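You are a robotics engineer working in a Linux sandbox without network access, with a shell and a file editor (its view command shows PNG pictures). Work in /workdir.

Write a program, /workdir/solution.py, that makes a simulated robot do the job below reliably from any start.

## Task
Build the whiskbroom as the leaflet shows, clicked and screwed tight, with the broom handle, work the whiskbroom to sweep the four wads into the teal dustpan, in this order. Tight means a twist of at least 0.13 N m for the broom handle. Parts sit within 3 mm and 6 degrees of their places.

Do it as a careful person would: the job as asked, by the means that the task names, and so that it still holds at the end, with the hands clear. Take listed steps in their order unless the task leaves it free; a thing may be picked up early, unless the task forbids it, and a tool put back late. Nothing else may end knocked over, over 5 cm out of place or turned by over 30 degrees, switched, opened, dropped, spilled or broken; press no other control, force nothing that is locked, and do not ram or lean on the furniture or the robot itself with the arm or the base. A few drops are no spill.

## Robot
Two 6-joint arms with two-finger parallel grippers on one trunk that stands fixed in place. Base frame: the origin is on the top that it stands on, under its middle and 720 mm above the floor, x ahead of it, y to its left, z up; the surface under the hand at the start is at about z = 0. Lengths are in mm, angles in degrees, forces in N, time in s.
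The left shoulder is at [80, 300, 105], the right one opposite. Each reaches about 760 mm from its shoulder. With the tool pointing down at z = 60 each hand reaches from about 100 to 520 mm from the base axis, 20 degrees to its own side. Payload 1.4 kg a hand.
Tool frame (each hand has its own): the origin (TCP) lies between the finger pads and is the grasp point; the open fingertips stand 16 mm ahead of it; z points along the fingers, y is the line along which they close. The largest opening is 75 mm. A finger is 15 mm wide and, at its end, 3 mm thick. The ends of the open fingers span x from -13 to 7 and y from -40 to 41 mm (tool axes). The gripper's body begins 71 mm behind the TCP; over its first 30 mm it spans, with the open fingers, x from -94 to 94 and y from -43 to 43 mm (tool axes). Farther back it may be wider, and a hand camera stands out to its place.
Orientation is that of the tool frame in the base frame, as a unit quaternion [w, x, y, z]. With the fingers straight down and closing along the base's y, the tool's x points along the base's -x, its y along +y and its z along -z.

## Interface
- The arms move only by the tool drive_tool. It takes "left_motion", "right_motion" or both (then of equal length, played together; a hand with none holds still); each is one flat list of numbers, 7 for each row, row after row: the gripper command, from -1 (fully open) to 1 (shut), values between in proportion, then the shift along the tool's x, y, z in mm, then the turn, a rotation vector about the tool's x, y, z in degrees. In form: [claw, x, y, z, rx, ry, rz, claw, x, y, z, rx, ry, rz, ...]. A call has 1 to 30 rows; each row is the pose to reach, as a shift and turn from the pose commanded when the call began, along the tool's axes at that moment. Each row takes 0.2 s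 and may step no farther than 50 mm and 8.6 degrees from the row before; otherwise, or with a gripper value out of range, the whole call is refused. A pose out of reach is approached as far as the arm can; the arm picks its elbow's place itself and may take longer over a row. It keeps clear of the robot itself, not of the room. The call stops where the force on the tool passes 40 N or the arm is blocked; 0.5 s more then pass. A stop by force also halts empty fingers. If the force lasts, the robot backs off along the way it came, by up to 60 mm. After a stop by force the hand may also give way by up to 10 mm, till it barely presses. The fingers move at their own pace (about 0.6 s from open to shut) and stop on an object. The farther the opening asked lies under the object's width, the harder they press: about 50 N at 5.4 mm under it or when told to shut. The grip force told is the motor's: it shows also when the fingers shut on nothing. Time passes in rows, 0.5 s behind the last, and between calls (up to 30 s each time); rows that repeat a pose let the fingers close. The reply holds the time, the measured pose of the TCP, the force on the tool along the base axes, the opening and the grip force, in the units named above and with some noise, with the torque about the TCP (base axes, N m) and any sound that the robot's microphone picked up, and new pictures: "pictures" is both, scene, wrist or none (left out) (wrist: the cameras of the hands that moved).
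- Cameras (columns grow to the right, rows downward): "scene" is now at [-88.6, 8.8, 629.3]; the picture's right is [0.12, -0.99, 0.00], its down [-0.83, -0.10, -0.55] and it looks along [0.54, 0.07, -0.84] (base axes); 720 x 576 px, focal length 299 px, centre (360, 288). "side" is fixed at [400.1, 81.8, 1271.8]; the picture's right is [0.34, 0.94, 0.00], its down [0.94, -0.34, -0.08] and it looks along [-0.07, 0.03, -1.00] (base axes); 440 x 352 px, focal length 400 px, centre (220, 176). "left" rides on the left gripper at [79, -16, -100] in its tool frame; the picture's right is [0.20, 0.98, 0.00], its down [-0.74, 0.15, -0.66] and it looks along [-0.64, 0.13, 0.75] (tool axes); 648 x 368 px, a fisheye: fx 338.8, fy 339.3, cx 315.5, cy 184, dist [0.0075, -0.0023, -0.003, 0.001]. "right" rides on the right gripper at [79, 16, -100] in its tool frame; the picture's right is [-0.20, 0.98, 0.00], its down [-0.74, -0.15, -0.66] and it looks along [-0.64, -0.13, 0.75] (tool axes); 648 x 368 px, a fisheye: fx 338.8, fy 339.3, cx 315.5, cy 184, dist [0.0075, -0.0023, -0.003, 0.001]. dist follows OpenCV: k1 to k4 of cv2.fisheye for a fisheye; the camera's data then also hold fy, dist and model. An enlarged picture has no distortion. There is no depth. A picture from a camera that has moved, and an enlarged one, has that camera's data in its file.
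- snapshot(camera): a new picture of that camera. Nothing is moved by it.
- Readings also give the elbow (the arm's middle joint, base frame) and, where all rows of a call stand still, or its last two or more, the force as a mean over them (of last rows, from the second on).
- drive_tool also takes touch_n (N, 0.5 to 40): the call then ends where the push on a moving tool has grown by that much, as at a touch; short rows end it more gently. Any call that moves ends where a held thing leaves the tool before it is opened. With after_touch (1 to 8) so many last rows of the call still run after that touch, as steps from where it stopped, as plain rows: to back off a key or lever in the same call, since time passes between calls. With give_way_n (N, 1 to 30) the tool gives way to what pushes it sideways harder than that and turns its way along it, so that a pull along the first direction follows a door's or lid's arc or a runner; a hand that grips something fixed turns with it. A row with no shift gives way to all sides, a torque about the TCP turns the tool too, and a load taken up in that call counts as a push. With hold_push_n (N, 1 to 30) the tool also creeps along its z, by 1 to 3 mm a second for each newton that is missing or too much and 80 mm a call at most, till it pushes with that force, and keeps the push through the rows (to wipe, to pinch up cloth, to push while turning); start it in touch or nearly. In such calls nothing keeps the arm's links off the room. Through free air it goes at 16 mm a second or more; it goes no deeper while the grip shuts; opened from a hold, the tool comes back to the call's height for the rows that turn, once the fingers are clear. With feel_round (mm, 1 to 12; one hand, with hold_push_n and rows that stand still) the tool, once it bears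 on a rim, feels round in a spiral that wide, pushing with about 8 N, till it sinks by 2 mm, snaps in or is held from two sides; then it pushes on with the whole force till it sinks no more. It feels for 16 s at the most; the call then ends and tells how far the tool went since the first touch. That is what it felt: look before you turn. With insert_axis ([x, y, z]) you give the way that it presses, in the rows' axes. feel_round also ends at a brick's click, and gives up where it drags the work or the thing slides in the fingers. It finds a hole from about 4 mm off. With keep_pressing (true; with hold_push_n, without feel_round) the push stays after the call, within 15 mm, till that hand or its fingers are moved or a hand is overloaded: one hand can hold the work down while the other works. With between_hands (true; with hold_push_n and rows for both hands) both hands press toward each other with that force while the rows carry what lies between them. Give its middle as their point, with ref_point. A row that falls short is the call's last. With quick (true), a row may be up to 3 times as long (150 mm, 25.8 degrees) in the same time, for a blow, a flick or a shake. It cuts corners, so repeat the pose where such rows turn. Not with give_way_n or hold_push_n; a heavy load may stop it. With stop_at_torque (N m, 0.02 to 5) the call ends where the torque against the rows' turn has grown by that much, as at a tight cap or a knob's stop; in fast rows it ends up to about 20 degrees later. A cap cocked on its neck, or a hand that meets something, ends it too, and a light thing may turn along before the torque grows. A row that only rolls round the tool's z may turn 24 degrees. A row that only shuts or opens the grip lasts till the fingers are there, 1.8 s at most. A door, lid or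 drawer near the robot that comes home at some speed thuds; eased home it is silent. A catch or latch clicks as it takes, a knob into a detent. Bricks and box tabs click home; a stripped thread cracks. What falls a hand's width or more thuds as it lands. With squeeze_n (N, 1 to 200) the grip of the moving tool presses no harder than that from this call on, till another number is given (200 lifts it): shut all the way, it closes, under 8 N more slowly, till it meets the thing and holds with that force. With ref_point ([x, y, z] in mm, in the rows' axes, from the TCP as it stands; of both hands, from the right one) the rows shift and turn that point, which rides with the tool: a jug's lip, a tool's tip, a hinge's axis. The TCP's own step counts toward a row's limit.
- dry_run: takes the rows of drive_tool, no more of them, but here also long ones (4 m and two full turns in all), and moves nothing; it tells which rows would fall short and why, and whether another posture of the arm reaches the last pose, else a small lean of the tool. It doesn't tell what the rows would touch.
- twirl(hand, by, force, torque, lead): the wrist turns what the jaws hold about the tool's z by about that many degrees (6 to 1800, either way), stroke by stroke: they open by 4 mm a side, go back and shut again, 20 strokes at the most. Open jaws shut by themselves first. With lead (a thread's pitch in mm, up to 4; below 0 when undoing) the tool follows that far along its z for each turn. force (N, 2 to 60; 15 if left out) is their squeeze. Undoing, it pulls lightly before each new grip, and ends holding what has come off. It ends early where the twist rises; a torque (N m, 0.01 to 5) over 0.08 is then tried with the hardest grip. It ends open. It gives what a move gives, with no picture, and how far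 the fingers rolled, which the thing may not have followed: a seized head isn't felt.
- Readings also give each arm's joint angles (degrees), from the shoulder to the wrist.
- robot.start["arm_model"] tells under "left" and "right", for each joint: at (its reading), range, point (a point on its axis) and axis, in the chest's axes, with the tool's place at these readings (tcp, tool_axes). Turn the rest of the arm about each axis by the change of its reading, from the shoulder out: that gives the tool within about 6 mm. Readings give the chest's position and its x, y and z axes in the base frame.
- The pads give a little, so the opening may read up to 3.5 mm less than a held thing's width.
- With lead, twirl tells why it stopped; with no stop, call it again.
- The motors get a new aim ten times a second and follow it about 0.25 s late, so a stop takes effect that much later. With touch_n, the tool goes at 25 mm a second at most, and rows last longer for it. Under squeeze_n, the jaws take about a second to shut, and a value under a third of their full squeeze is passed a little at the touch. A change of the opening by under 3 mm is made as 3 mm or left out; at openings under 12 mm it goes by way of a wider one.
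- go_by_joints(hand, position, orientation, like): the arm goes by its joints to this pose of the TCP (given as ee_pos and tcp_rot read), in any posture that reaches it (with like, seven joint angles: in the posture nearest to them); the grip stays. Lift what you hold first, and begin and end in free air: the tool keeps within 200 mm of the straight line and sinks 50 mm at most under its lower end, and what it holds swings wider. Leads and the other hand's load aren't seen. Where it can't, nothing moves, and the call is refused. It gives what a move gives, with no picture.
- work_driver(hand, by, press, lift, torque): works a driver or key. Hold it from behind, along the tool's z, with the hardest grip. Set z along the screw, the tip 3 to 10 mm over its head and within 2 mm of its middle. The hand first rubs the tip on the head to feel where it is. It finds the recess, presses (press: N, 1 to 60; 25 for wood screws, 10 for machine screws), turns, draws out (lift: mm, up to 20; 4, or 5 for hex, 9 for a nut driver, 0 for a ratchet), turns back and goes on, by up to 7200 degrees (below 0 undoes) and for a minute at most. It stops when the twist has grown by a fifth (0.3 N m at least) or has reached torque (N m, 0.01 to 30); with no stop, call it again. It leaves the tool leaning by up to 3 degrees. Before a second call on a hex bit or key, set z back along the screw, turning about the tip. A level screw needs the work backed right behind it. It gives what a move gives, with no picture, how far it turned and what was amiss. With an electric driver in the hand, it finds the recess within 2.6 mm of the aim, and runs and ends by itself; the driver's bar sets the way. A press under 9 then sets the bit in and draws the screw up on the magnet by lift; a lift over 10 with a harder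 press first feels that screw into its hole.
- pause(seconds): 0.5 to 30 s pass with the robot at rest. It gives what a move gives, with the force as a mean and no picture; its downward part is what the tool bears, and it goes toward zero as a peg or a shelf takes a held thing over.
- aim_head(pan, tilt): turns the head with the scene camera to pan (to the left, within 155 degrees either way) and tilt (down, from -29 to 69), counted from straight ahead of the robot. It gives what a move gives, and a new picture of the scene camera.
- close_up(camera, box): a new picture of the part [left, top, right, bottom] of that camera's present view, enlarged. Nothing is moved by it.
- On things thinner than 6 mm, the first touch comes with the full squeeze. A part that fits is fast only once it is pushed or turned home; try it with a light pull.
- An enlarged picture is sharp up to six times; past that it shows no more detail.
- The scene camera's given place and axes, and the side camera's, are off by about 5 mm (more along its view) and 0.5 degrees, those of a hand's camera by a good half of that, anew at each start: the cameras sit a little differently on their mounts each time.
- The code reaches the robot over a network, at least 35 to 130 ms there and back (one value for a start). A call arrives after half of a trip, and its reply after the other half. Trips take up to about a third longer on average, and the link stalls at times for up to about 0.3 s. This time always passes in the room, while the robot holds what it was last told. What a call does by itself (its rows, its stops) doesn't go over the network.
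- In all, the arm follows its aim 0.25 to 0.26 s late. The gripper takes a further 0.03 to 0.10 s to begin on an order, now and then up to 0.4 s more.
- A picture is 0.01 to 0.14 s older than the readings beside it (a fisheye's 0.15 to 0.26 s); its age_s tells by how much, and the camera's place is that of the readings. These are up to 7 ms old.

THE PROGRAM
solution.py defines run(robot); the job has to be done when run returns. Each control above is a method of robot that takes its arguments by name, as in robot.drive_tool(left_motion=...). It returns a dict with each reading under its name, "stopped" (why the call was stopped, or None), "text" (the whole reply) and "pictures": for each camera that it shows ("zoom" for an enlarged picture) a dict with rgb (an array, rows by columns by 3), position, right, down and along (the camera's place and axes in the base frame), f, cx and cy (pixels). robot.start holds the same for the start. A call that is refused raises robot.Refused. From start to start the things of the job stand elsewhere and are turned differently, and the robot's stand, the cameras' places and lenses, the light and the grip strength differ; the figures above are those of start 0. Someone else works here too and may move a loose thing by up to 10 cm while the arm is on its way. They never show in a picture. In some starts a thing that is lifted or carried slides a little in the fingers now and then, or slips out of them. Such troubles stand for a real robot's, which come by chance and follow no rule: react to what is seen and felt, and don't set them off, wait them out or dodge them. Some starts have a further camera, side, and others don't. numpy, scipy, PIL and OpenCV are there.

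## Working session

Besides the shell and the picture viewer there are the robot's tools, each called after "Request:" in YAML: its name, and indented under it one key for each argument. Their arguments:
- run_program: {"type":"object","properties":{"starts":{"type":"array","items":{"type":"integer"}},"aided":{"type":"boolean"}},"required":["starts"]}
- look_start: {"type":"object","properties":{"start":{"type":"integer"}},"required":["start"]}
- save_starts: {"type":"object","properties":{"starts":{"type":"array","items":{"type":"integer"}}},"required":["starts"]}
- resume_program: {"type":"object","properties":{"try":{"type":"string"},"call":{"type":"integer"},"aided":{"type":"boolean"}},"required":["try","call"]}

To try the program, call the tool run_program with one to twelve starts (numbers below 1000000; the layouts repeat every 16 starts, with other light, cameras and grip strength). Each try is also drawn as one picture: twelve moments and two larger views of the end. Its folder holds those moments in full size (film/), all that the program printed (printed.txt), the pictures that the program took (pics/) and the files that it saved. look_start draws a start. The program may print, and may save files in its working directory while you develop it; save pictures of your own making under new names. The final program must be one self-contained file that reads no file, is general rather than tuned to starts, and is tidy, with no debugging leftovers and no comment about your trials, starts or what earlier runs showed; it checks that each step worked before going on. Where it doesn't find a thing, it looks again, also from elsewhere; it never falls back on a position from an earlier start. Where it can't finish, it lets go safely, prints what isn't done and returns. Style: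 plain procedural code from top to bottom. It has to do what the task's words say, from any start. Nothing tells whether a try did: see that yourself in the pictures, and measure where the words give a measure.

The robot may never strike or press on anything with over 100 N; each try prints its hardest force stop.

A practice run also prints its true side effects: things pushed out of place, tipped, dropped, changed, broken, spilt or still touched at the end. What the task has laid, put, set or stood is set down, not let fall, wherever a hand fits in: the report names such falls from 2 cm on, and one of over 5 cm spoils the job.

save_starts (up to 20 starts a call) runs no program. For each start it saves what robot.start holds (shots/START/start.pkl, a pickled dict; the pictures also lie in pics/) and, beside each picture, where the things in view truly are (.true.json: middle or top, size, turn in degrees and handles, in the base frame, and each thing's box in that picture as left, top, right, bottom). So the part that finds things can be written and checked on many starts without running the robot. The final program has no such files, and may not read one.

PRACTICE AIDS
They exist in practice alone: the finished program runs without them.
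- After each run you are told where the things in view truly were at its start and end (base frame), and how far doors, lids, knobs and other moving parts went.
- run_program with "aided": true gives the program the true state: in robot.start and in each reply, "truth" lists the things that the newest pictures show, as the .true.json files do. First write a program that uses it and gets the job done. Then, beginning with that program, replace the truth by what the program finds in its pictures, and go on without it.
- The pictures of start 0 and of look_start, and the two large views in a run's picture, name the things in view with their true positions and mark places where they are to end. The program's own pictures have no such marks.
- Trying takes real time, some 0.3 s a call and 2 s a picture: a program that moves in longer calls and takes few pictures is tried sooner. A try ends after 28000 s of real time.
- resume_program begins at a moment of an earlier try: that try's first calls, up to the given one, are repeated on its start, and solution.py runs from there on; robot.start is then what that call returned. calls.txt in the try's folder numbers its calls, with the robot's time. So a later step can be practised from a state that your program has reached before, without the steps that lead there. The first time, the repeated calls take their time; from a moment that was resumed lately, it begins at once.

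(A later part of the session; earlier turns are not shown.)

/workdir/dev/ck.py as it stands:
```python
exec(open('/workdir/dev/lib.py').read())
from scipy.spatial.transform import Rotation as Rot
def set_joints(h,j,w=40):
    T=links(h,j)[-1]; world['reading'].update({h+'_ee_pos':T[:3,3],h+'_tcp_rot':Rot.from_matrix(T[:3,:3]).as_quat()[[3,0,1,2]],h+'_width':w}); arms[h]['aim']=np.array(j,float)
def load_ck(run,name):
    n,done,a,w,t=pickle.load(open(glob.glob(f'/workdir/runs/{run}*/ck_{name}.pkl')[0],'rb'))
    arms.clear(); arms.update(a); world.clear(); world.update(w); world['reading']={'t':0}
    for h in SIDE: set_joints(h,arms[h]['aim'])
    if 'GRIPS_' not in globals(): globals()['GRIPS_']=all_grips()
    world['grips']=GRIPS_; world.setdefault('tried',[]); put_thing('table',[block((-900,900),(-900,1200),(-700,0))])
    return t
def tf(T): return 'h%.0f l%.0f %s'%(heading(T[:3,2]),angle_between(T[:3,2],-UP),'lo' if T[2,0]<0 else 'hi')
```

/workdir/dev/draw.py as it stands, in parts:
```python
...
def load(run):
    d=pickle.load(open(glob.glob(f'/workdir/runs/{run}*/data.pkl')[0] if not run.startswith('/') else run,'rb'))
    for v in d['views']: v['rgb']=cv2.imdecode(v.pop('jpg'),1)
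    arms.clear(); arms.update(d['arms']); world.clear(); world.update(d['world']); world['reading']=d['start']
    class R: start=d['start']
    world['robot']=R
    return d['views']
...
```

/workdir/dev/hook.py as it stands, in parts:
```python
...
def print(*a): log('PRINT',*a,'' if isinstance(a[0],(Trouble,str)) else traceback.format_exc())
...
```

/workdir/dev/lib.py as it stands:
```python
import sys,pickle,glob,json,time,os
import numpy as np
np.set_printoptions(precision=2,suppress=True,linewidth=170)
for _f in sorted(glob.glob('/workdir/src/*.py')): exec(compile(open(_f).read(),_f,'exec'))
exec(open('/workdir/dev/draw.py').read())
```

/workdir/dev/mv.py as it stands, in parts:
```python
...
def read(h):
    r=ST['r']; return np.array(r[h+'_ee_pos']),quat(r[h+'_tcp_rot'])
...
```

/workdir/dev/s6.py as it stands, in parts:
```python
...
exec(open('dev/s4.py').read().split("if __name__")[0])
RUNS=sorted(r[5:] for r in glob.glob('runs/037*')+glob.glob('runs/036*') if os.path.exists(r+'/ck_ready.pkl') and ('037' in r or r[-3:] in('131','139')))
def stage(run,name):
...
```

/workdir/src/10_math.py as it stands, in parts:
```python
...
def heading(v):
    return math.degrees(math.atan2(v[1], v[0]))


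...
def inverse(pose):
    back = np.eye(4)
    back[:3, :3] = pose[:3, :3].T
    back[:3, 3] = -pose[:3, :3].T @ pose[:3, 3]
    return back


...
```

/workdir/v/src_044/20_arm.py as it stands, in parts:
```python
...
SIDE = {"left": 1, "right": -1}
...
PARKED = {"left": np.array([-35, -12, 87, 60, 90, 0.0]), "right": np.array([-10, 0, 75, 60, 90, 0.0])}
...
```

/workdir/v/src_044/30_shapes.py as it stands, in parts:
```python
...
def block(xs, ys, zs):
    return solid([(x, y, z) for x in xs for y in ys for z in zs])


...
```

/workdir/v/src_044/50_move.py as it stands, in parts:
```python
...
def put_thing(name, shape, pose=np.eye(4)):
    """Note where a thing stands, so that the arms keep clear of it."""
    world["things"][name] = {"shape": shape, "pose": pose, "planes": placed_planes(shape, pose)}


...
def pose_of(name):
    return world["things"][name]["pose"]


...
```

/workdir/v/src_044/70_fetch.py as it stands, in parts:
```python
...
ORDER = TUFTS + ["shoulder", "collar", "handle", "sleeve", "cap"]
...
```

```bash
cd /workdir; cat src/50_move.py
```

```text
# ---------------------------------------------------------------- keeping clear


def put_thing(name, shape, pose=np.eye(4)):
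    """Note where a thing stands, so that the arms keep clear of it."""
    world["things"][name] = {"shape": shape, "pose": pose, "planes": placed_planes(shape, pose)}


def put_part(name, pose):
    put_thing(name, PARTS[name]["shape"], pose)
    world["last seen"][name] = middle_of(name, pose)


def pose_of(name):
    return world["things"][name]["pose"]


def all_solids(but=()):
    return [planes for name, thing in world["things"].items() if name not in but for planes in thing["planes"]]


def skin(shape, spacing):
    """Points along all edges of a shape and across its faces."""
    points = []
    for body in shape:
        corners = body["corners"]
        for a, b, c in corners[ConvexHull(corners).simplices]:
            n = int(max(length(b - a), length(c - a), length(c - b)) / spacing * 1.5) + 1
            points += [a + ((b - a) * i + (c - a) * j) / n for i in range(n + 1) for j in range(n + 1 - i)]
    points = np.array(points)
    return np.vstack([body["corners"] for body in shape]
                     + [points[np.unique(np.floor(points / spacing), axis=0, return_index=True)[1]]])


def balls(points, radius):
    return np.c_[points, np.full(len(points), radius)]


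FINGER_SKIN = skin(finger_shape(0, 1), 9)
HAND_BALLS = np.vstack([balls([(x, y, -77) for x in (-79, -55, -30, -8) for y in (-32, -11, 11, 32)], 14),
                        balls([(-72, 0, -95)], 22), balls([(-44, 0, z) for z in (-105, -125, -145, -170)], 32)])
LINK_BALLS = ((0, balls([(0, 0, z) for z in (-80, -40, 0)], 55)),
              (1, balls([(0, 0, z) for z in range(0, 265, 44)], 48)),
              (2, np.vstack([balls([(-60, 0, z) for z in range(35, 246, 35)], 45), balls([(-35, 0, -5)], 70)])),
              (3, np.vstack([balls([(0, 0, 37), (-58, 0, 48)], 40), balls([(-62, 0, 74)], 44)])))


def robot_balls(hand, joints, width):
    """Balls that fill the arm, the gripper and what it holds; those of the arm's foot come first."""
    arm = arms[hand]
    poses = true_links(hand, joints)
    finger = FINGER_SKIN + (0, width / 2, 0)
    camera = carry(arm["mount"], (0, 0, -10))
    on_tool = np.vstack([balls([camera], 21), balls(np.linspace(camera, (-44, 0, -113), 7)[1:5], 11), HAND_BALLS,
                         balls(finger, 0), balls(finger * (1, -1, 1), 0), arm["load"]])
    return np.vstack([np.c_[carry(poses[link], group[:, :3]), group[:, 3]]
                      for link, group in LINK_BALLS + ((6, on_tool),)])


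def clearance_test(hand, but=(), width=None):
    """A function that tells how far the arm stays from everything at given joint angles.

    The robot keeps the arm off itself by the joints' readings, so those count as well as the true angles.
    """
    solids = all_solids(but)
    width = opening(hand) if width is None else width
    other = robot_balls(OTHER[hand], read_joints(OTHER[hand]), opening(OTHER[hand]))
    other = np.vstack([other[other[:, 3] > 0], other[other[:, 3] == 0][::12] + (0, 0, 0, 8)])
    foot, arm_count = 10, sum(len(group) for _, group in LINK_BALLS)

    def gap_between(a, b):
        return (cdist(a[:, :3], b[:, :3]) - a[:, 3:] - b[:, 3]).min()

    def gap_to_itself(own):
        camera = own[arm_count:arm_count + 1]
        return min(gap_between(camera, own[:foot]), gap_between(own[arm_count + 1:], own[:foot]) - 10,
                   gap_between(camera, own[foot:arm_count]) + 15)

    def clearance(joints):
        own = robot_balls(hand, joints, width)
        folded = gap_to_itself(own)
        if folded < 50:
            as_read = robot_balls(hand, joints - arms[hand]["calibration"][OFFSET], width)
            folded = min(folded, gap_to_itself(as_read) - 2)
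        return min((gaps(solids, own[foot:, :3]) - own[foot:, 3]).min(), gap_between(own, other) - 36,
                   wrist_reach(joints) - 55, folded)

    return clearance


# ---------------------------------------------------------------- moving

SHAKE = np.array([1, -0.8, -0.9, -1.8, 2, 2])
MOST_LEAD = np.array([0.7, 1.1, 1.2, 1.9, 1.6, 1.5])
CARRYING_SPEED = 0.6


def play(hand, aims, **options):
    """Send joint aims as rows, with more rows put in where a step would be too long."""
    arm = arms[hand]
    aims = [aim for a, b in zip([arm["aim"]] + aims, aims) for aim in np.linspace(a, b, int(stride(hand, a, b) / 1.06) + 2)[1:]]
    for first in range(0, len(aims), 30):
        back = inverse(links(hand, arm["aim"])[-1])
        rows = []
        for aim in aims[first:first + 30]:
            step = back @ links(hand, aim)[-1]
            rows += [arm["claw"], *step[:3, 3], *turn_vector(step)]
            note_aim(hand, aim)
        reply = call("drive_tool", **{hand + "_motion": [float(x) for x in rows]}, pictures="none", **options)
        why = reply["stopped"] or next((key for key in reply if "out of reach" in key), None)
        if why:
            arm["aim"], arm["astray"] = read_joints(hand), True
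            raise Trouble(f"the {hand} arm did not get through: {why}")


def anchor(hand):
    """After a stop, make the robot's aim agree again with the one that rows are counted from."""
    arm = arms[hand]
    if arm.pop("astray", False):
        pose = links(hand, arm["aim"])[-1]
        vector = np.radians(turn_vector(pose))
        call("go_by_joints", hand=hand, position=pose[:3, 3].tolist(), like=list(world["reading"][hand + "_joint angles"]),
             orientation=[math.cos(length(vector) / 2), *(unit(vector) * math.sin(length(vector) / 2)).tolist()])


def stride(hand, a, b):
    """How many rows at full speed lie between two sets of joint angles."""
    change = change_between(links(hand, a)[-1], links(hand, b)[-1])
    return max(length(change[:3]) / 44, length(change[3:]) / 7.6, np.abs(a - b).max() / 9)


def timed(hand, corners, speed, clearance=None):
    """Joint aims, one for each row, that ease along a path at a share of the full speed.

    The wrist trails the other joints, so the arm slows down where it passes close to things.
    """
    fine = [corners[0]]
    for a, b in zip(corners, corners[1:]):
        fine += list(np.linspace(a, b, int(np.abs(a - b).max() / 3) + 2)[1:])
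    rooms = np.array([clearance(joints) if clearance else np.inf for joints in fine])
    speeds = np.clip((minimum_filter1d(rooms, 3) - 5) / 32, 0.22, speed)
    way = np.cumsum([0] + [(stride(hand, a, b) + 1e-9) / share for a, b, share in zip(fine, fine[1:], speeds)])
    for count in range(1, 1000):
        steps = np.minimum(1, 0.4 * np.minimum(np.arange(count) + 1, count - np.arange(count) - 0.3))
        if steps.sum() >= way[-1]:
            break
    marks = np.cumsum(steps) / steps.sum() * way[-1]
    return list(np.array([np.interp(marks, way, column) for column in np.array(fine).T]).T)


def find_path(hand, goal, margin):
    """Corners of a path to the goal's joint angles that keeps a margin except near its ends, or None."""
    clearance = clearance_test(hand)
    ends = (read_joints(hand), goal)
    end_gaps = [clearance(end) - 1.5 for end in ends]

    def is_clear(a, b):
        way, part = max(length((b - a) * JOINT_LEVER), 1), 0.0
        while True:
            joints = a + (b - a) * min(part, 1)
            gap = clearance(joints)
            if gap < min(margin, *(end_gap + 0.04 * length((joints - end) * JOINT_LEVER)
                                   for end, end_gap in zip(ends, end_gaps))):
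                return False
            if part >= 1:
                return True
            part += max(0.8 * gap, 8) / way

    if end_gaps[1] < -2:
        return None
    if is_clear(*ends):
        return list(ends)
    chance = np.random.default_rng(0)
    trees = [[[end]] for end in ends]
    for attempt in range(700):
        tree, other = trees[attempt % 2], trees[1 - attempt % 2]
        path = tree[chance.integers(len(tree))]
        step = chance.normal(size=6) * chance.uniform(1, 12) * (1, 1, 1, 1, 1.5, 2.5)
        via = path[-1] + step + chance.uniform(-12, 0) * np.array([0, 1, 0, chance.uniform(-1, 0.5), 0, 0])
        via = np.clip(via, JOINT_RANGE[:, 0] + 2.5, JOINT_RANGE[:, 1] - 2.5)
        if joint_room(via) < 2 or not is_clear(path[-1], via):
            continue
        tree.append(path + [via])
        nearest = min(other, key=lambda path: length((path[-1] - via) * JOINT_LEVER))
        for meeting in (nearest, other[chance.integers(len(other))]):
            if is_clear(via, meeting[-1]):
                corners = (tree[-1] + meeting[::-1])[::1 - 2 * (attempt % 2)]
                short = [0]
                while short[-1] < len(corners) - 1:
                    short.append(next(i for i in range(len(corners) - 1, short[-1], -1)
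                                      if i == short[-1] + 1 or is_clear(corners[short[-1]], corners[i])))
                return [corners[i] for i in short]
    return None


def travel(hand, goal):
    """Take the arm through free air to the goal's joint angles."""
    corners = find_path(hand, goal, world["margin"]) or find_path(hand, goal, world["margin"] / 3)
    if corners is None:
        raise Trouble(f"the {hand} arm found no clear way")
    arms[hand]["watching"] = False
    speed = CARRYING_SPEED if "held" in arms[hand] else 1.0
    play(hand, timed(hand, [arms[hand]["aim"]] + corners[1:], speed, clearance_test(hand)) + [goal])
    anchor(hand)


def joints_along(hand, poses):
    joints = [joints_for(hand, pose, spare=0.8) for pose in poses]
    if any(step is None for step in joints):
        raise Trouble(f"the {hand} arm does not reach that far")
    return joints


def aims_along(hand, poses):
    """The joint aims that hold the tool at poses against the weight of what it carries."""
    return np.array([joints - load_torques(hand, links(hand, joints)) / STIFFNESS for joints in joints_along(hand, poses)])


def poses_between(a, b, step):
    change = change_between(a, b)
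    count = int(max(length(change[:3]) / step, length(change[3:]) / min(6, step))) + 1
    return [nudged(a, change * (i + 1) / count) for i in range(count)]


def follow(hand, poses, leads=0):
    """Lead the tool through poses, one for each row, pulling each joint ahead by its friction."""
    joints, aims = read_joints(hand), aims_along(hand, poses)
    steps = np.diff(aims, axis=0, prepend=[joints - load_torques(hand, links(hand, joints)) / STIFFNESS])
    play(hand, list(aims + FRICTION_LAG * np.clip(steps / 0.06, -1, 1) + leads))


def glide(hand, goal, step=8.0):
    """Move the tool in a straight line, by about step mm a row."""
    follow(hand, poses_between(tool_now(hand), goal, step))


def shortfall(hand, pose):
    """By how much each joint falls short of bringing the tool to a pose."""
    return joints_along(hand, [pose])[0] - arms[hand]["calibration"][PLAY] * arm_state(hand)[2] - read_joints(hand)


def come_in(hand, start, goal, lead, shake=0):
    """Go back to a pose and come from there to the goal, with a lead on each joint.

    Friction leaves the same error each time, and more surely so if all joints are
    shaken loose first. Gives the lead that would have made up for the error.
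    """
    far, near = aims_along(hand, [start, goal]) + lead
    loose = far + SHAKE
    play(hand, [far] + [loose, loose, far, far] * shake + [(far + near) / 2, near, near])
    return lead + shortfall(hand, goal)


def settle(hand, start, goal, point, within, shake=0, tries=4, lead=None):
    """Come in from where the tool is to a goal, again and again until a point that rides with it is in place.

    Height counts less than the place seen from above. Gives the joints' lead.
    """
    far, near = joints_along(hand, [start, goal])
    if lead is None:
        lead = FRICTION_LAG * np.clip((near - far) / 0.3, -1, 1) + (0 if shake else 0.75 * shortfall(hand, start))
    for attempt in range(tries):
        better = come_in(hand, start, goal, lead, shake)
        now = tool_now(hand)
        miss = length((carry(now, point) - carry(goal, point)) * (1, 1, 0.5))
        if max(miss, length(change_between(now, goal)[3:]) / 1.3) < within * (1 + attempt / 8) or attempt == tries - 1:
            return lead
        lead = np.clip(lead + (better - lead) * (1 if attempt == 0 else 0.6), -MOST_LEAD, MOST_LEAD)


def set_jaws(hand, width, squeeze=200):
    """Open or shut the fingers with the arm at rest."""
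    arms[hand]["claw"] = float(np.clip(1 - width / 37.5, -1, 1))
    play(hand, [arms[hand]["aim"]], squeeze_n=squeeze)


def hold(hand, name, pose):
    """Note that a part, which is now at this pose, rides in the hand."""
    world["things"].pop(name, None)
    in_tool = inverse(tool_now(hand)) @ pose
    arms[hand]["held"] = name, in_tool
    arms[hand]["load"] = balls(carry(in_tool, skin(PARTS[name]["shape"], 9)), 0)


def held_pose(hand):
    return tool_now(hand) @ arms[hand]["held"][1]


def note_release(hand, pose):
    """Note that the held part is no longer in the hand but at a pose."""
    put_part(arms[hand].pop("held")[0], pose)
    arms[hand]["load"] = np.zeros((0, 4))
    arms[hand].pop("best score", None)


def let_go(hand, width, pose):
    note_release(hand, pose)
    set_jaws(hand, width)


# ---------------------------------------------------------------- looking


def go_to_look(hand, target, radius, distance, toward=None, slack=25.0, but=(), apart=(), sights=()):
    """Bring the hand's camera to a clear view of a ball round the target.

    toward is the wanted direction of the view, apart lists directions to keep away from,
    and sights are points that matter more than the rest.
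    """
    arm = arms[hand]
    target = np.asarray(target, float)
    mount = camera_mount(hand, arm["calibration"])
    clearance = clearance_test(hand)
    screens = all_solids(UNSEEN + tuple(but)) + sum(hand_solids(OTHER[hand]).values(), [])
    here = read_joints(hand)
    chance = np.random.default_rng(len(arm["fixes"]))
    probes = target + np.vstack([circle(0.7 * radius, 0, 12), circle(0.35 * radius, 0, 6), (0, 0, 0)])
    probes = np.vstack([probes, *list(sights) * 3])
    sideways = max(0.05, 0.7 - radius / distance)
    options = []
    for attempt in range(2500):
        if len(options) >= 30 or (attempt > 1000 and options):
            break
        wanted = -UP if toward is None else unit(toward)
        direction = unit(wanted + chance.normal(size=3) * np.radians(slack) * 0.6 * (1 + attempt / 1500))
        far = distance * chance.uniform(0.9, 1.2 + attempt / 2500)
        in_camera = unit([chance.uniform(-sideways, sideways), chance.uniform(-0.5, -0.2), 1])
        camera = frame(target - far * direction, direction, chance.normal(size=3)) @ inverse(frame((0, 0, 0), in_camera, (1, 0, 0)))
        joints = joints_for(hand, camera @ inverse(mount), spare=3)
        if joints is None or any(angle_between(direction, other) < 30 for other in apart):
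            continue
        if clearance(joints) < world["margin"] + 3:
            continue
        fingers = placed_planes(gripper_shape(opening(hand)), camera @ inverse(mount))
        covered = hidden(screens + fingers, camera[:3, 3], probes).mean()
        options.append((angle_between(direction, wanted) / slack + 3 * far / distance + 8 * covered
                        + np.abs(joints - here).max() / 90, attempt, joints))
    for _, _, joints in sorted(options)[:4]:
        if find_path(hand, joints, world["margin"]) is not None:
            travel(hand, joints)
            return rest(hand)
    raise NoView(f"the {hand} camera found no place to look from")


def rest(hand):
    """Wait until the arm has stopped swinging."""
    for _ in range(3):
        before = read_pose(hand)
        call("pause", seconds=0.5)
        if length(change_between(before, read_pose(hand)) * (1, 1, 1, 3, 3, 3)) < 0.8:
            break
```

```bash
cd /workdir; cat > dev/u8.py <<'E'
exec(open('dev/ck.py').read())
for r in sorted(glob.glob('runs/04[45]*')):
    n,done,a,w,t=pickle.load(open(r+'/ck_ready.pkl','rb'))
    print(r[5:],int(r[-3:])%16,inverse(w['things']['room']['pose'])[:3,3].round(),round(heading(w['things']['room']['pose'][:3,0]),1))
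E
python dev/u8.py; cat dev/q3.py; cat dev/s4.py; cat dev/rep.sh
```

```text
044_start224 0 [395.  40.   1.] 1.8
044_start226 2 [363.  40.   1.] -0.0
044_start228 4 [445.  30.  -1.] -7.4
044_start229 5 [417.  40.  -1.] 0.6
044_start230 6 [396.  38.   0.] -1.8
044_start232 8 [463.  40.  -1.] -0.1
044_start233 9 [415.  39.  -1.] 0.2
044_start237 13 [464. -11.  -1.] 0.3
045_start241 1 [389.  36.   0.] -1.2
045_start243 3 [432.  39.  -1.] 1.6
045_start247 7 [415.  39.   0.] 0.3
045_start250 10 [406.  56.   0.] -0.8
045_start251 11 [448.  -9.  -2.] 3.4
045_start252 12 [369.  36.  -0.] 5.0
045_start254 14 [445.  13.  -1.] -3.2
045_start255 15 [415.  40.   0.] 0.1
exec(open('dev/q2.py').read().split("if __name__")[0])
spare_stations=lambda name:[station(shift(0,0,900))]
SLOT_OF = dict(zip(TUFTS, (2,1,0,3,4,5))); ORDER=TUFTS
for s in eval(sys.argv[1]):
  for seed in (1,2):
    tuft_layout(s,seed+10*s*(seed>0)); out=[]
    for name in ORDER[:6]:
        for hand in ('left','right') if name in TUFTS[:3] else ('left',):
            try:
                tool,w,pose,at,c=plan_move(hand,name,station(pose_of(name),shift(0,0,45)),seat_station(name)); out.append(f"{name[-1]}{hand[0]} {tf(tool)} {c:.0f}")
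            except Trouble as e: out.append(f'{name[-1]}{hand[0]} ---')
        put_part(name,shift(0,SLOTS[SLOT_OF[name]],16.7))
    print(s,seed,'|'.join(out),flush=True)
# why no plan: s4 RUN ck name
exec(open('dev/ck.py').read())
def terms(hand,joints,but,width):
    own=robot_balls(hand,joints,width); other=robot_balls(OTHER[hand],read_joints(OTHER[hand]),40); other=np.vstack([other[other[:,3]>0],other[other[:,3]==0][::12]+(0,0,0,8)])
    foot,ac=10,sum(len(g) for _,g in LINK_BALLS); gb=lambda a,b:(cdist(a[:,:3],b[:,:3])-a[:,3:]-b[:,3]).min(); free,cam=own[foot:],own[ac:ac+1]
    T={n:(gaps(t['planes'],free[:,:3])-free[:,3]).min() for n,t in world['things'].items() if n not in but}
    T.update(arms=gb(own,other)-36,wrist=wrist_reach(joints)-55,camfoot=gb(cam,own[:foot]),handfoot=gb(own[ac+1:],own[:foot])-10,camarm=gb(cam,own[foot:ac])+15)
    k=min(T,key=T.get); return k,round(T[k])
if __name__=='__main__':
  load_ck(sys.argv[1],sys.argv[2]); name=sys.argv[3]
  for h in SIDE: set_joints(h,PARKED[h],40)
  ways=world['grips'][name]; print(pose_of(name).round(2))
  for hand in SIDE:
    here=lifting_station(name); goal=seat_station(name)
    for label,place in(('here',here),('goal',goal)):
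        A=hopeful_costs(hand,name,place); out=[]
        for k in np.argsort(A,axis=None)[:int(sys.argv[4])]:
            t,g=np.unravel_index(k,A.shape)
            if np.isinf(A[t,g]): break
            tool=place['pose']@ways['twins'][t]@ways['tools'][g]; w=ways['widths'][g]
            js=[joints_for(hand,p) for p in [tool,backed(tool)]+[m@tool for m in place['moves']]]
            out.append('%s w%.0f %.1f %s'%(tf(tool),w,A[t,g],[None if j is None else terms(hand,j,(name,'table','mat'),w+15) for j in js]))
        print(hand,label,np.isfinite(A).sum()); print('\n'.join(out))
for r in runs/$1*; do echo == $r; grep "PRINT\|GAVE\|ALL DONE\|STOP\|Trace\|Error\|KEY\|thud" $r/log.txt | grep -v "KEY heard" | cut -c1-150 | head -20; grep "TRUTH" $r/log.txt | sed "s/.*TRUTH \([a-z]*\) (array(\([^)]*\)), 'yaw', \([^,]*\), 'tilt', \([^,]*\),.*/\1\2 y\3 t\4/" | tr -s ' ' | tail -1 | tr '\n' ';'; grep survey_wads $r/log.txt | tail -1 | sed 's/.*)\], (array/ /' | cut -c1-100; done
```

```bash
cd /workdir; cat src/70_fetch.py
```

```text
# ---------------------------------------------------------------- fetching parts


def study_from_here(hand, target, radius):
    """A picture of a place; a wide one from the same spot tells where exactly the camera is."""
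    recalibrate(hand)
    view, wide = take_picture(hand, target, radius), take_picture(hand)
    if fix_on_kit(wide):
        view["camera"] = wide["camera"]
    return view


def study(hand, target, radius, distance, toward=None, **options):
    go_to_look(hand, target, radius, distance, toward, **options)
    return study_from_here(hand, target, radius)


def direction_of(view, target):
    return unit(target - view["camera"][:3, 3])


def inspect(hand, name):
    """Look closely at a part from two sides, or more if it fits badly; tells whether it is near where it was last seen."""
    radius, views, fit = PARTS[name]["radius"], [], 0
    for side in (-45, 45, 0, 100, -100):
        middle = middle_of(name, pose_of(name))
        toward = carry(turn_z(heading(middle - true_links(hand, PARKED[hand])[0][:3, 3]) + side), (1, 0, -1))
        try:
            views.append(study(hand, middle, radius + 20, 130 + 1.3 * radius, toward, but=[name],
                               apart=[direction_of(view, middle) for view in views]))
        except NoView:
            continue
        if len(views) > 1:
            pose, fit = best_pose(name, views, middle, [world["things"].pop(name)["pose"]])
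            if fit < 0.45:
                return False
            put_part(name, pose)
            if len(views) == 4 or fit > 0.66 and length(middle_of(name, pose) - middle) < 15:
                break
    if fit < 0.5:
        del world["things"][name]
    return fit >= 0.5


def search(name):
    """Find a part anew, first near where it was last seen and then all over the table."""
    world["things"].pop(name, None)
    world["in holder"].discard(name)
    last = world["last seen"][name]
    areas = [(x, y) for x in (-200, 0) for y in (-350, -120, 120, 350)]
    areas.sort(key=lambda area: length(area - last[:2]))
    for centre, radius in [(last[:2], 140), (last[:2], 250)] + [(area, 180) for area in areas]:
        hand = "left" if centre[1] > 0 else "right"
        park(OTHER[hand])
        put_thing("parts' space", [drum((radius, 0), (radius, 80))], shift(*centre, 0))
        world["searches"] += 1
        views = []
        for around in (-110, 0, 110):
            toward = carry(turn_z(around + wrap(37 * world["searches"], 90)), (0.45, 0, -1))
            try:
                views.append(study(hand, (*centre, 12), radius, 170 + 0.6 * radius, toward, slack=15))
            except NoView:
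                continue
        del world["things"]["parts' space"]
        if len(views) > 1:
            find_parts([name], views, centre, radius)
        if name in world["things"]:
            return
    raise Trouble(f"the {name} was not found")


def last_look(hand, name):
    """The small motion that brings a part from where it was seen to where it shows now; None if it is gone."""
    pose = pose_of(name)
    middle = middle_of(name, pose)
    views = [take_picture(hand, middle, PARTS[name]["radius"] + 15)]
    doubt = np.array([1.5, 1.5, 0.7, 0.2, 0.2, 1])
    motion, share = fit_edges(views, {name: pose}, shift(middle), doubt, 3)
    moved = climb(name, patches(name, views, middle), pose, [0, 1])[1]
    other, other_share = fit_edges(views, {name: moved}, shift(middle), doubt, 3)
    if other_share > share + 0.17:
        motion, share = other @ moved @ inverse(pose), other_share
    return motion if share > 0.25 and length(carry(motion, middle) - middle) < 6 else None


def take(hand, name, tool, width):
    """Close the fingers on a part at a pose of the tool, after a last look at it."""
    world["tried"].append(tool)
    set_jaws(hand, width + SPARE_WIDTH)
    travel(hand, joints_along(hand, [backed(tool)])[0])
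    rest(hand)
    arms[hand]["taken from"] = [] if name in world["in holder"] else [pose_of(name)]
    world["in holder"].discard(name)
    motion = last_look(hand, name)
    if motion is None:
        raise Trouble(f"the {name} is not where it was seen")
    pose, tool = motion @ pose_of(name), motion @ tool
    glide(hand, backed(tool, 8), 6)
    settle(hand, backed(tool, 8), tool, np.zeros(3), 1.2)
    set_jaws(hand, 0)
    gripped = opening(hand)
    if abs(gripped - width + 1) > (7 if name == "dustpan" else 4):
        set_jaws(hand, width + SPARE_WIDTH)
        glide(hand, backed(tool))
        raise Trouble(f"the fingers missed the {name}: they shut to {gripped} mm")
    arms[hand]["gripped"], arms[hand]["troubles"] = gripped, 0
    off_middle = carry(inverse(tool_now(hand)), tool[:3, 3])[1]
    hold(hand, name, shift(-off_middle * tool[:3, 1]) @ pose)


def tool_for(hand, pose):
    """The tool's pose that brings the held part to a pose."""
    return pose @ inverse(arms[hand]["held"][1])


def release(hand, pose):
    """Open the fingers on a part that rests at a pose and take the hand away."""
    name, tool = held(hand)[0], tool_now(hand)
    let_go(hand, opening(hand) + SPARE_WIDTH, pose)
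    on_stick = name in ("handle", "sleeve", "cap", "broom") and pose[2, 2] > 0.9 and tool[2, 3] > 150
    glide(hand, tool @ shift(0, 0, -35) if on_stick else backed(tool), 6)


def set_down(hand, pose):
    """Stand the held part at a pose and take the hand away."""
    travel(hand, joints_along(hand, [shift(0, 0, 18) @ tool_for(hand, pose)])[0])
    rest(hand)
    check_hold(hand, [take_picture(hand, middle_of(*held(hand)), PARTS[held(hand)[0]]["radius"] + 10)])
    tool = tool_for(hand, pose)
    glide(hand, shift(0, 0, 5) @ tool, 4)
    glide(hand, shift(0, 0, -0.7) @ tool, 1.5)
    release(hand, pose)


def put_aside(hand):
    """Set the held part down at a free place or where it was taken from, tipped up a little if the grip needs that."""
    name = held(hand)[0]
    near_floor, in_air = clearance_test(hand, FLOORS), clearance_test(hand)
    around = hand_balls(opening(hand) + SPARE_WIDTH)
    floors = [planes for floor in FLOORS for planes in world["things"][floor]["planes"]]
    rests = [place["pose"] @ twin for place in spare_stations(name) for twin in world["grips"][name]["twins"]]
    for tip, pose in [(0, pose) for pose in rests + arms[hand]["taken from"]] + [(tip, pose) for tip in (12, 24, 36) for pose in rests]:
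        if tip:
            axis = unit(np.cross(UP, tool_for(hand, pose)[:3, 2]))
            middle = shift(middle_of(name, pose))
            pose = middle @ turn(tip * axis) @ inverse(middle) @ pose
            pose = shift(0, 0, -height_over_ground(name, pose)) @ pose
        tool = tool_for(hand, pose)
        if (gaps(floors, carry(tool, around[:, :3])) - around[:, 3]).min() > -0.5:
            joints = [joints_for(hand, step, 3) for step in (tool, shift(0, 0, 18) @ tool, backed(tool))]
            if all(step is not None for step in joints) and min(near_floor(joints[0]), in_air(joints[1])) > 5:
                return set_down(hand, pose)
    raise Trouble(f"no place was found to put the {name} down")


def held(hand):
    return arms[hand]["held"][0], held_pose(hand)


def check_hold(hand, views):
    """Measure how the part sits in the fingers; if it fits badly where it was, try where it may have slid."""
    name, pose = held(hand)
    tool = tool_now(hand)

    def fit(start):
        motion, share = fit_edges(views, {name: start}, tool, np.array([3, 1, 3, 1, 5, 1.0]), 5)
        return (share + colour_match(name, views, motion @ start)) / 2, motion @ start

    score, fitted = fit(pose)
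    if length(fitted[:3, 3] - pose[:3, 3]) > 2.5:
        score, fitted = fit(fitted)
    if score < 0.95 * arms[hand].get("best score", 1):
        slides = [shift(x, 0, z) @ turn_y(tip) for x in (-7, 0, 7) for z in (-3, 4, 11) for tip in range(-20, 21, 4)]
        small = patches(name, views, middle_of(name, pose))
        seeds = sorted((tool @ slide @ inverse(tool) @ pose for slide in slides), key=lambda seed: -colour_score(name, small, seed))
        other_score, other = max((fit(seed) for seed in seeds[:8]), key=lambda result: result[0])
        if other_score > score + 0.06:
            score, fitted = fit(other)
    arms[hand]["best score"] = max(score, arms[hand].get("best score", 0))
    hold(hand, name, fitted)
    return score


def choose_hand(name, goal):
    """The nearer hand, unless the other one does better; a hand that watches the slots stays there if it can."""
    near = "left" if middle_of(name, pose_of(name))[1] > 0 else "right"
    far, easy = OTHER[near], 7.5 if name in TUFTS else 1000
    if name in TUFTS and arms[far]["watching"] and effort(near, name, goal) < easy:
        return near
    park(far)
    near_effort = effort(near, name, goal)
    if near_effort < easy:
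        return near
    park(near)
    if effort(far, name, goal) < near_effort:
        return far
    if near_effort < np.inf:
        return near
    if name not in world["in holder"]:
        del world["things"][name]
    raise Trouble(f"neither hand found a way to take the {name}")


def fetch(hand, name, goal):
    """Take a part so that it can be brought to its station."""
    for _ in range(4):
        if name not in world["in holder"] and not inspect(hand, name):
            raise Trouble(f"the {name} is not where it was seen")
        here = lifting_station(name)
        tool, width, pose, at_goal, _ = plan_move(hand, name, here, goal)
        if at_goal:
            put_part(name, pose_of(name) @ inverse(pose) @ goal["pose"])
        take(hand, name, tool, width)
        glide(hand, here["moves"][0] @ tool_now(hand), 6)
        if at_goal:
            return
        set_down(hand, pose)
    raise Trouble(f"the {name} could not be taken the right way")


# ---------------------------------------------------------------- fitting parts


def post_watcher(hand, joint, radius):
    """Bring the other hand's camera to where it sees the work from the side and is out of the way."""
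    name, tool = held(hand)[0], tool_now(hand)
    staying = hand == "left" and name in TUFTS
    body = carry(tool, block((-120, 120), (-65, 65), (-200, -20))["corners"])
    put_thing("work space", [block((-250, 60), (-140, 140), (0, 330)) if staying else drum((60, 0), (60, 330)),
                             solid(np.vstack([body, body - (JOINTS[name][1] + 10) * UP]))])
    across = heading(tool[:3, 2]) + 90 * SIDE[hand]
    sight = carry(turn_z(across if hand == "left" else min(across, -35)), (1, 0, -0.35))
    try:
        study(OTHER[hand], joint, radius, 260 if staying else 210, sight, slack=15, but=world["built"])
    finally:
        del world["things"]["work space"]
    arms[OTHER[hand]]["watching"] = True


def look_at_broom(hand, point, radius):
    """A picture of the broom round a point; it corrects the arm's idea of where the broom stands.

    One edge of the thin stud is easily taken for the other, so a poor fit is tried from both sides as well.
    """
    view = take_picture(hand, point, radius)

    def fit(aside):
        start = shift(aside * unit(np.cross(UP, direction_of(view, point))))
        built = {name: start @ pose_of(name) for name in world["built"]}
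        motion, share = fit_edges([view], built, shift(point), np.array([1.5, 1.5, 1.5, 0.4, 0.4, 0.4]), 3)
        return share - 0.2 * bool(aside), share, motion @ start

    fits = [fit(0)]
    if fits[0][0] < 0.6 and "shoulder" in world["built"]:
        fits += [fit(aside) for aside in (-4, 4, -8, 8)]
    _, view["share"], motion = max(fits, key=lambda result: result[0])
    if view["share"] > 0.25:
        view["camera"] = inverse(motion) @ view["camera"]
        arms[hand]["calibration"][:3] -= carry(motion, point) - point
    return view


def watch_joint(hand, joint, radius):
    """Measure with both cameras where the held part is over the broom."""
    views = [look_at_broom(side, joint, radius) for side in (hand, OTHER[hand])]
    check_hold(hand, views)
    name, pose = held(hand)
    if name == "cap":
        hold(hand, name, fit_edges(views, {name: pose}, pose, np.array([0.2, 0.2, 0.2, 0.2, 0.2, 10]), 1.5)[0] @ pose)


def bearing(hand, tool, point, force):
    """The joint aims with which the tool, touching at a pose, bears straight down at a point."""
    joints = joints_along(hand, [shift(0, 0, -0.12 * force) @ tool])[0]
    return np.clip(joints + lead_for(hand, joints, point, -force * UP), JOINT_RANGE[:, 0] + 1, JOINT_RANGE[:, 1] - 1)


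def push(hand, tool, point, force):
    """Bear down on a point and ease off again; tells whether something snapped home."""
    shares = (0, 0.25, 0.5, 0.75, 0.9, 1, 1, 1, 1, 0.6, 0.3, 0)
    play(hand, [bearing(hand, tool, point, force * share) for share in shares])
    return "snap" in world["heard"] or "click" in world["heard"]


def lower(hand, pose, way, lead, step):
    """Take the held part straight down from a pose, with the joints' lead that brought it there."""
    depths = np.r_[np.linspace(0, way, int(abs(way) / step) + 2)[1:], way]
    play(hand, list(aims_along(hand, [tool_for(hand, shift(0, 0, -depth) @ pose) for depth in depths]) + lead))


def enter(hand, seat, entry, radius, least):
    """Bring the held part's underside onto what takes it, by least mm or more, and give the joints' lead.

    entry is the way from their first meeting to the seat. A tuft is lined up above its neighbours' heads.
    After a miss, the aim makes up for the side to which the part drifted.
    """
    name = arms[hand]["held"][0]
    rim = shift(0, 0, entry) @ seat
    hover = 16 if name in TUFTS else 2.5
    travel(hand, joints_along(hand, [tool_for(hand, shift(0, 0, hover + 8) @ rim)])[0])
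    look = carry(rim, (0, 0, radius / 3))
    if not arms[OTHER[hand]]["watching"]:
        post_watcher(hand, look, radius)
    rest(hand)
    watch_joint(hand, look, radius)
    glide(hand, tool_for(hand, shift(0, 0, hover + 6.5) @ rim), 4)
    lead, aside, within = None, np.zeros(2), 1.2 if name in TUFTS + ["shoulder"] else 0.7
    for attempt in range(7):
        over = shift(*aside, hover) @ rim
        lead = settle(hand, tool_for(hand, shift(0, 0, 6.5) @ over), tool_for(hand, over), arms[hand]["held"][1][:3, 3],
                      0.5, shake=1, lead=lead)
        watch_joint(hand, look, radius)
        off = change_between(over, held_pose(hand))
        if length(off[:2]) < within + 0.1 * attempt and abs(off[5]) < 2.5 + attempt:
            lower(hand, over, hover + 6.5, lead, 2)
            if name in TUFTS:
                watch_joint(hand, look, radius)
            off = change_between(rim, held_pose(hand))
            if off[2] < -least and length(off[:2]) < 3.5:
                return lead
            aside = np.clip(aside - 0.5 * off[:2], -within, within)
            lower(hand, held_pose(hand), off[2] - hover - 6.5, lead, 4)
    raise Trouble(f"the {name} did not go on")


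# ---------------------------------------------------------------- building the broom

# For each part: the height of its seat, the way that it goes in to get there, how far it must go
# in without a push, the size of the view on the joint, and the pushes with which it snaps home.
JOINTS = {**{name: (16.7, 84.3, 4, 76, (17, 24, 30)) for name in TUFTS},
          "shoulder": (101, 12.7, 4, 90, (20, 26, 32)),
          "collar": (155, 22, 4, 35, ()),
          "handle": (167.5, 9.5, 3.3, 45, ()),
          "sleeve": (227.3, 55.2, 3.5, 45, ()),
          "cap": (274.7, 7.8, 2, 30, (12, 17, 24))}
SLOT_OF = dict(zip(TUFTS, (2, 1, 0, 3, 4, 5)))
ORDER = TUFTS + ["shoulder", "collar", "handle", "sleeve", "cap"]
TUFT_DROP = 18
LEAST_TWIST = 0.17


def holder_of(name):
    return next((hand for hand in SIDE if arms[hand].get("held", [None])[0] == name), None)


def seat_of(name):
    return shift(0, SLOTS[SLOT_OF[name]] if name in TUFTS else 0, JOINTS[name][0])


def seat_station(name):
    if name in TUFTS:
        return station(shift(0, 0, TUFT_DROP) @ seat_of(name), shift(0, 0, 92), weak=np.inf)
    above = shift(0, 0, JOINTS[name][1] + 11)
    wobbles = [above @ seat_of(name) @ turn(3 * axis) @ inverse(seat_of(name)) for axis in [*np.eye(3), *-np.eye(3)]]
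    turns = {"handle": [turn_z(-30), turn_z(-60), turn_z(-90)], "cap": wobbles}
    return station(seat_of(name), above, *turns.get(name, ()), weak=3, steepest=60 if name == "cap" else 180)


def put_on(name):
    """Fetch a part and let it down on the broom as far as it goes without a push."""
    height, entry, least, radius, _ = JOINTS[name]
    if holder_of(name) is None:
        if name not in world["things"]:
            search(name)
        world["hand"] = choose_hand(name, seat_station(name))
        fetch(world["hand"], name, seat_station(name))
    hand, seat = world["hand"], seat_of(name)
    lead = enter(hand, seat, entry, radius, least)
    world["heard"], world["grip"] = "", shift(0, 0, -height) @ tool_for(hand, seat)
    if name != "handle":
        lower(hand, shift(0, 0, entry - 6.5) @ seat, entry - 6.5 - TUFT_DROP * (name in TUFTS), lead, 5 if name in TUFTS else 3)
    if name in TUFTS and held_pose(hand)[2, 3] > height + TUFT_DROP + 5:
        raise Trouble(f"the {name} stuck on its way down")
    world["put on"] = name


def height_seen(hand, name, pose, radius):
    """How high a part that is about at a pose on the broom truly sits, or None if it is not there."""
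    view = look_at_broom(hand, pose[:3, 3] + 2.5 * UP if name == "handle" else middle_of(name, pose), radius)
    motion, share = fit_edges([view], {name: pose}, pose, np.array([0.3, 0.3, 3, 0.5, 0.5, 0.01]), 2.5)
    return (motion @ pose)[2, 3] if share > 0.3 else None


def check_seat(hand, name, seat, within):
    """Make sure by looking that a part that has been let go sits on its seat; else it is to be fetched anew."""
    radius = JOINTS[name][3]
    seen = height_seen(OTHER[hand], name, seat, radius) if arms[OTHER[hand]]["watching"] else None
    for side in (-1, 1):
        if seen is None or abs(seen - seat[2, 3]) > within:
            go_to_look(hand, middle_of(name, seat), radius, 170, (1, 0.5 * side, -0.6), but=[name])
            seen = height_seen(hand, name, seat, radius)
    if seen is None or abs(seen - seat[2, 3]) > within:
        world["put on"] = None
        raise Trouble(f"the {name} does not sit home")


def press_tuft(hand, name, seat):
    """Let a tuft go in its slot and press it home with the shut fingertips."""
    if holder_of(name):
        let_go(hand, opening(hand) + 10, seat)
        glide(hand, shift(0, 0, 20) @ tool_now(hand), 6)
    if hand == "right":
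        park("left")
    set_jaws(hand, 0)
    if opening(hand) > 3:
        raise Trouble(f"the fingers caught on the {name}")
    head, tip = carry(seat, (0, 0, 97)), np.array([5, 0, 15.5])
    clearance, options = clearance_test(hand, [name]), []
    for toward in range(-90, 91, 15):
        for lean in range(12, 50, 6):
            top = leaning(head, toward, lean) @ shift(-tip)
            joints = joints_for(hand, shift(0, 0, 22) @ top, 3)
            if joints is not None and clearance(joints) > 8:
                room = joint_room(joints + lead_for(hand, joints, head, -24 * UP))
                options.append((np.abs(joints - read_joints(hand)).max() / 25 + lean / 15 + max(0, 3 - room), toward, top))
    if not options:
        raise Trouble(f"the {hand} hand found no way to press the {name}")
    top = min(options, key=lambda option: option[0])[2]
    for _ in range(2):
        travel(hand, joints_along(hand, [shift(0, 0, 22) @ top])[0])
        glide(hand, shift(0, 0, 10) @ top, 5)
        settle(hand, shift(0, 0, 10) @ top, shift(0, 0, 3) @ top, tip, 1.5)
        snapped = any(push(hand, top, head, force) for force in JOINTS[name][4])
        glide(hand, shift(0, 0, 30) @ top, 6)
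        if snapped:
            return
    check_seat(hand, name, seat, 0.6)


def snap_on(hand, name, seat):
    """Push a part home until it clicks; a weak grip is first changed for a firm one."""
    if holder_of(name) and arms[hand]["gripped"] < 15:
        release(hand, shift(0, 0, max(0, held_pose(hand)[2, 3] - seat[2, 3])) @ seat)
    if not holder_of(name):
        park(OTHER[hand])
        here = station(pose_of(name), shift(0, 0, JOINTS[name][1] + 11), weak=np.inf, steepest=55)
        take(hand, name, *plan_move(hand, name, here, here)[:2])
    if not any(push(hand, tool_for(hand, seat), seat[:3, 3], force) for force in JOINTS[name][4]):
        world["put on"] = None
        raise Trouble(f"the {name} did not click")
    release(hand, seat)


def slide_on(hand, name, seat):
    """Bring a loose fit to rest on its seat."""
    if holder_of(name):
        push(hand, tool_for(hand, seat), seat[:3, 3], 6)
        release(hand, seat)
    check_seat(hand, name, seat, 2.5)


def stroke_ends(hand, grip):
    """The angles round the stud between which the hand can carry its grip with room to spare."""
    clearance = clearance_test(hand, ("shoulder", "collar", "handle"), 41)

    def farthest(angles):
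        for angle, beyond in zip(angles, angles[1:]):
            joints = joints_for(hand, turn_z(beyond) @ grip)
            if joints is None or ease(joints) < 7 or clearance(joints) < 8:
                return angle
        return angles[-1]

    return max(farthest(range(-45, 45, 5)), -25), min(farthest(range(-45, -135, -5)), -65)


def screw_on(hand, name, seat):
    """Turn the handle down its stud, stroke by stroke with the whole hand going round it, until it is tight."""
    park(OTHER[hand])
    grip = world["grip"]
    if holder_of(name):
        height = held_pose(hand)[2, 3]
        note_release(hand, held_pose(hand))
    else:
        height = pose_of(name)[2, 3]
        set_jaws(hand, 39)
        travel(hand, joints_along(hand, [shift(0, 0, height) @ grip @ shift(0, 0, -35)])[0])
        glide(hand, shift(0, 0, height) @ grip, 5)
        set_jaws(hand, 0, 40)
    begin_at, end_at = stroke_ends(hand, shift(0, 0, height) @ grip)
    angle, twists, tight, unseen = 0, world.setdefault("twists", []), 0, 0
    for _ in range(2400 // (begin_at - end_at)):
        angles = np.r_[np.linspace(angle, end_at, (angle - end_at) // 4 + 2), end_at]
        poses = [shift(0, 0, height + (a - angle) * 1.5 / 360) @ turn_z(a) @ grip for a in angles]
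        follow(hand, poses, np.array([bearing(hand, pose, height * UP, 3.5) - joints_for(hand, pose, 0.8) for pose in poses]))
        twists.append(world["reading"][hand + "_moment"][2])
        set_jaws(hand, 39)
        seen = height_seen(hand, name, shift(0, 0, max(height - 0.4, seat[2, 3])), 28)
        height, unseen = (height, unseen + 1) if seen is None else (seen, 0)
        put_part(name, shift(0, 0, height))
        tight += twists[-1] > np.percentile(twists, 30) + LEAST_TWIST and height < seat[2, 3] + 2
        angle = begin_at if tight < 2 else (begin_at + end_at) // 2
        angles = np.r_[np.linspace(end_at, angle, (angle - end_at) // 7 + 2), angle]
        follow(hand, [shift(0, 0, height) @ turn_z(a) @ grip for a in angles])
        if tight == 2 or unseen == 2:
            break
        set_jaws(hand, 0, 40)
    set_jaws(hand, 39)
    glide(hand, tool_now(hand) @ shift(0, 0, -35), 6)
    if tight < 2:
        if not inspect(hand, name) or length(pose_of(name)[:2, 3]) > 10:
            world["put on"] = None
        raise Trouble("the handle did not get tight")
    put_part(name, seat)


def add_part(name):
    """Fetch a part, put it on the broom and make it fast."""
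    if world["put on"] != name:
        put_on(name)
    fasten = press_tuft if name in TUFTS else screw_on if name == "handle" else snap_on if JOINTS[name][4] else slide_on
    fasten(world["hand"], name, seat_of(name))
    world["built"].append(name)
```

```bash
cd /workdir; sed -i "s/    for h in SIDE: set_joints(h,PARKED\[h\],40)\n    for n in ORDER/X/" dev/s6.py
python - <<'E'
s=open('dev/s6.py').read()
s=s.replace("""    for h in SIDE: set_joints(h,PARKED[h],40)
    for n in ORDER""","""    if os.environ.get('CHEST'): put_thing("furniture's space", [block((-900, -175), (-900, 60), (0, 900))], pose_of('room'))
    for h in SIDE: set_joints(h,PARKED[h],40)
    for n in ORDER""").replace("RUNS=sorted(r[5:] for r in glob.glob('runs/037*')+glob.glob('runs/036*') if os.path.exists(r+'/ck_ready.pkl') and ('037' in r or r[-3:] in('131','139')))","RUNS=sorted(r[5:] for r in glob.glob('runs/04[45]*'))")
open('dev/s6.py','w').write(s)
E
(python dev/s6.py 0 64 still > v/s6a.txt &  CHEST=1 python dev/s6.py 0 64 still > v/s6b.txt; wait); paste <(awk '{print $2,$3}' v/s6a.txt) <(grep -o "cost [a-z0-9]*" v/s6a.txt) <(grep -o "cost [a-z0-9]*" v/s6b.txt) | awk '$4!=$6 || $4>20'; tail -1 v/s6a.txt v/s6b.txt; grep -n "UNSEEN =" -A2 src/*.py; cat dev/q2.py | head -30
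```

```text
044_start232 shoulder	cost 27	cost 27
044_start237 shoulder	cost 22	cost 22
045_start251 shoulder	cost 28	cost 28
044_start228 cap	cost 38	cost 38
044_start229 cap	cost 31	cost 31
044_start232 cap	cost 28	cost 28
044_start233 cap	cost 30	cost 30
045_start243 cap	cost 25	cost 25
045_start250 cap	cost 33	cost 33
045_start251 cap	cost 23	cost 23
src/40_see.py:4:UNSEEN = ("parts' space", "leaflet's space", "dustpan's space", "cloth's space", "edge's space", "work space")
src/40_see.py-5-
src/40_see.py-6-
exec(open('dev/ck.py').read())
LAY=pickle.load(open('v/lay.pkl','rb'))
def tuft_layout(s,seed):
    load_ck('033_start112','ready'); T=LAY[s]; b=T['bristle bar']; K=inverse(shift(*b['centre'][:2],0)@turn_z(wrap(b['yaw']+90,180)))
    r=np.random.default_rng(seed)
    for h in SIDE:
        c=arms[h]['calibration']; c[:6]=change_between(np.eye(4),K); c[OFFSET]=r.normal(size=6)*(0,.5,.7,2.5,2,2.5)*(seed>0); set_joints(h,PARKED[h])
    put_room('left')
    for k in ["leaflet's space",'leaflet']+LOOSE: world['things'].pop(k,0)
if __name__=='__main__':
  for run in glob.glob('runs/033*')+glob.glob('runs/027*'):
    try:
        load_ck(run[5:],'tuft6' if '033' in run and '115' not in run else 'ready'); print(run,arms['left']['calibration'][OFFSET],arms['left']['calibration'][SAG],arms['right']['calibration'][OFFSET])
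    except Exception as e: print(run,e)
  load_ck('033_start112','tuft6'); name='tuft 3'; ways=world['grips'][name]
  here=station(pose_of(name),shift(0,0,45)); goal=seat_station(name)
  A,B=hopeful_costs('left',name,here),hopeful_costs('left',name,goal)
  for g in range(len(ways['tools'])):
    if np.isfinite(A[:,g].min()) or np.isfinite(B[:,g].min()):
        if ways['weak'][g]: continue
        t0,t1=A[:,g].argmin(),B[:,g].argmin(); a=here['pose']@ways['twins'][t0]@ways['tools'][g]; b=goal['pose']@ways['twins'][t1]@ways['tools'][g]
        if ways['costs'][g]-angle_between(a[:3,2],-UP)/40<1: print(ways['widths'][g],tf(a),'%.1f %.1f'%(A[t0,g],crowding('left',name,here,a,ways['widths'][g])),'|',tf(b),'%.1f %.1f'%(B[t1,g],crowding('left',name,goal,b,ways['widths'][g])),rough_joints('left',a).round(),rough_joints('left',shift(0,0,92)@b).round())tail: option used in invalid context -- 1
```

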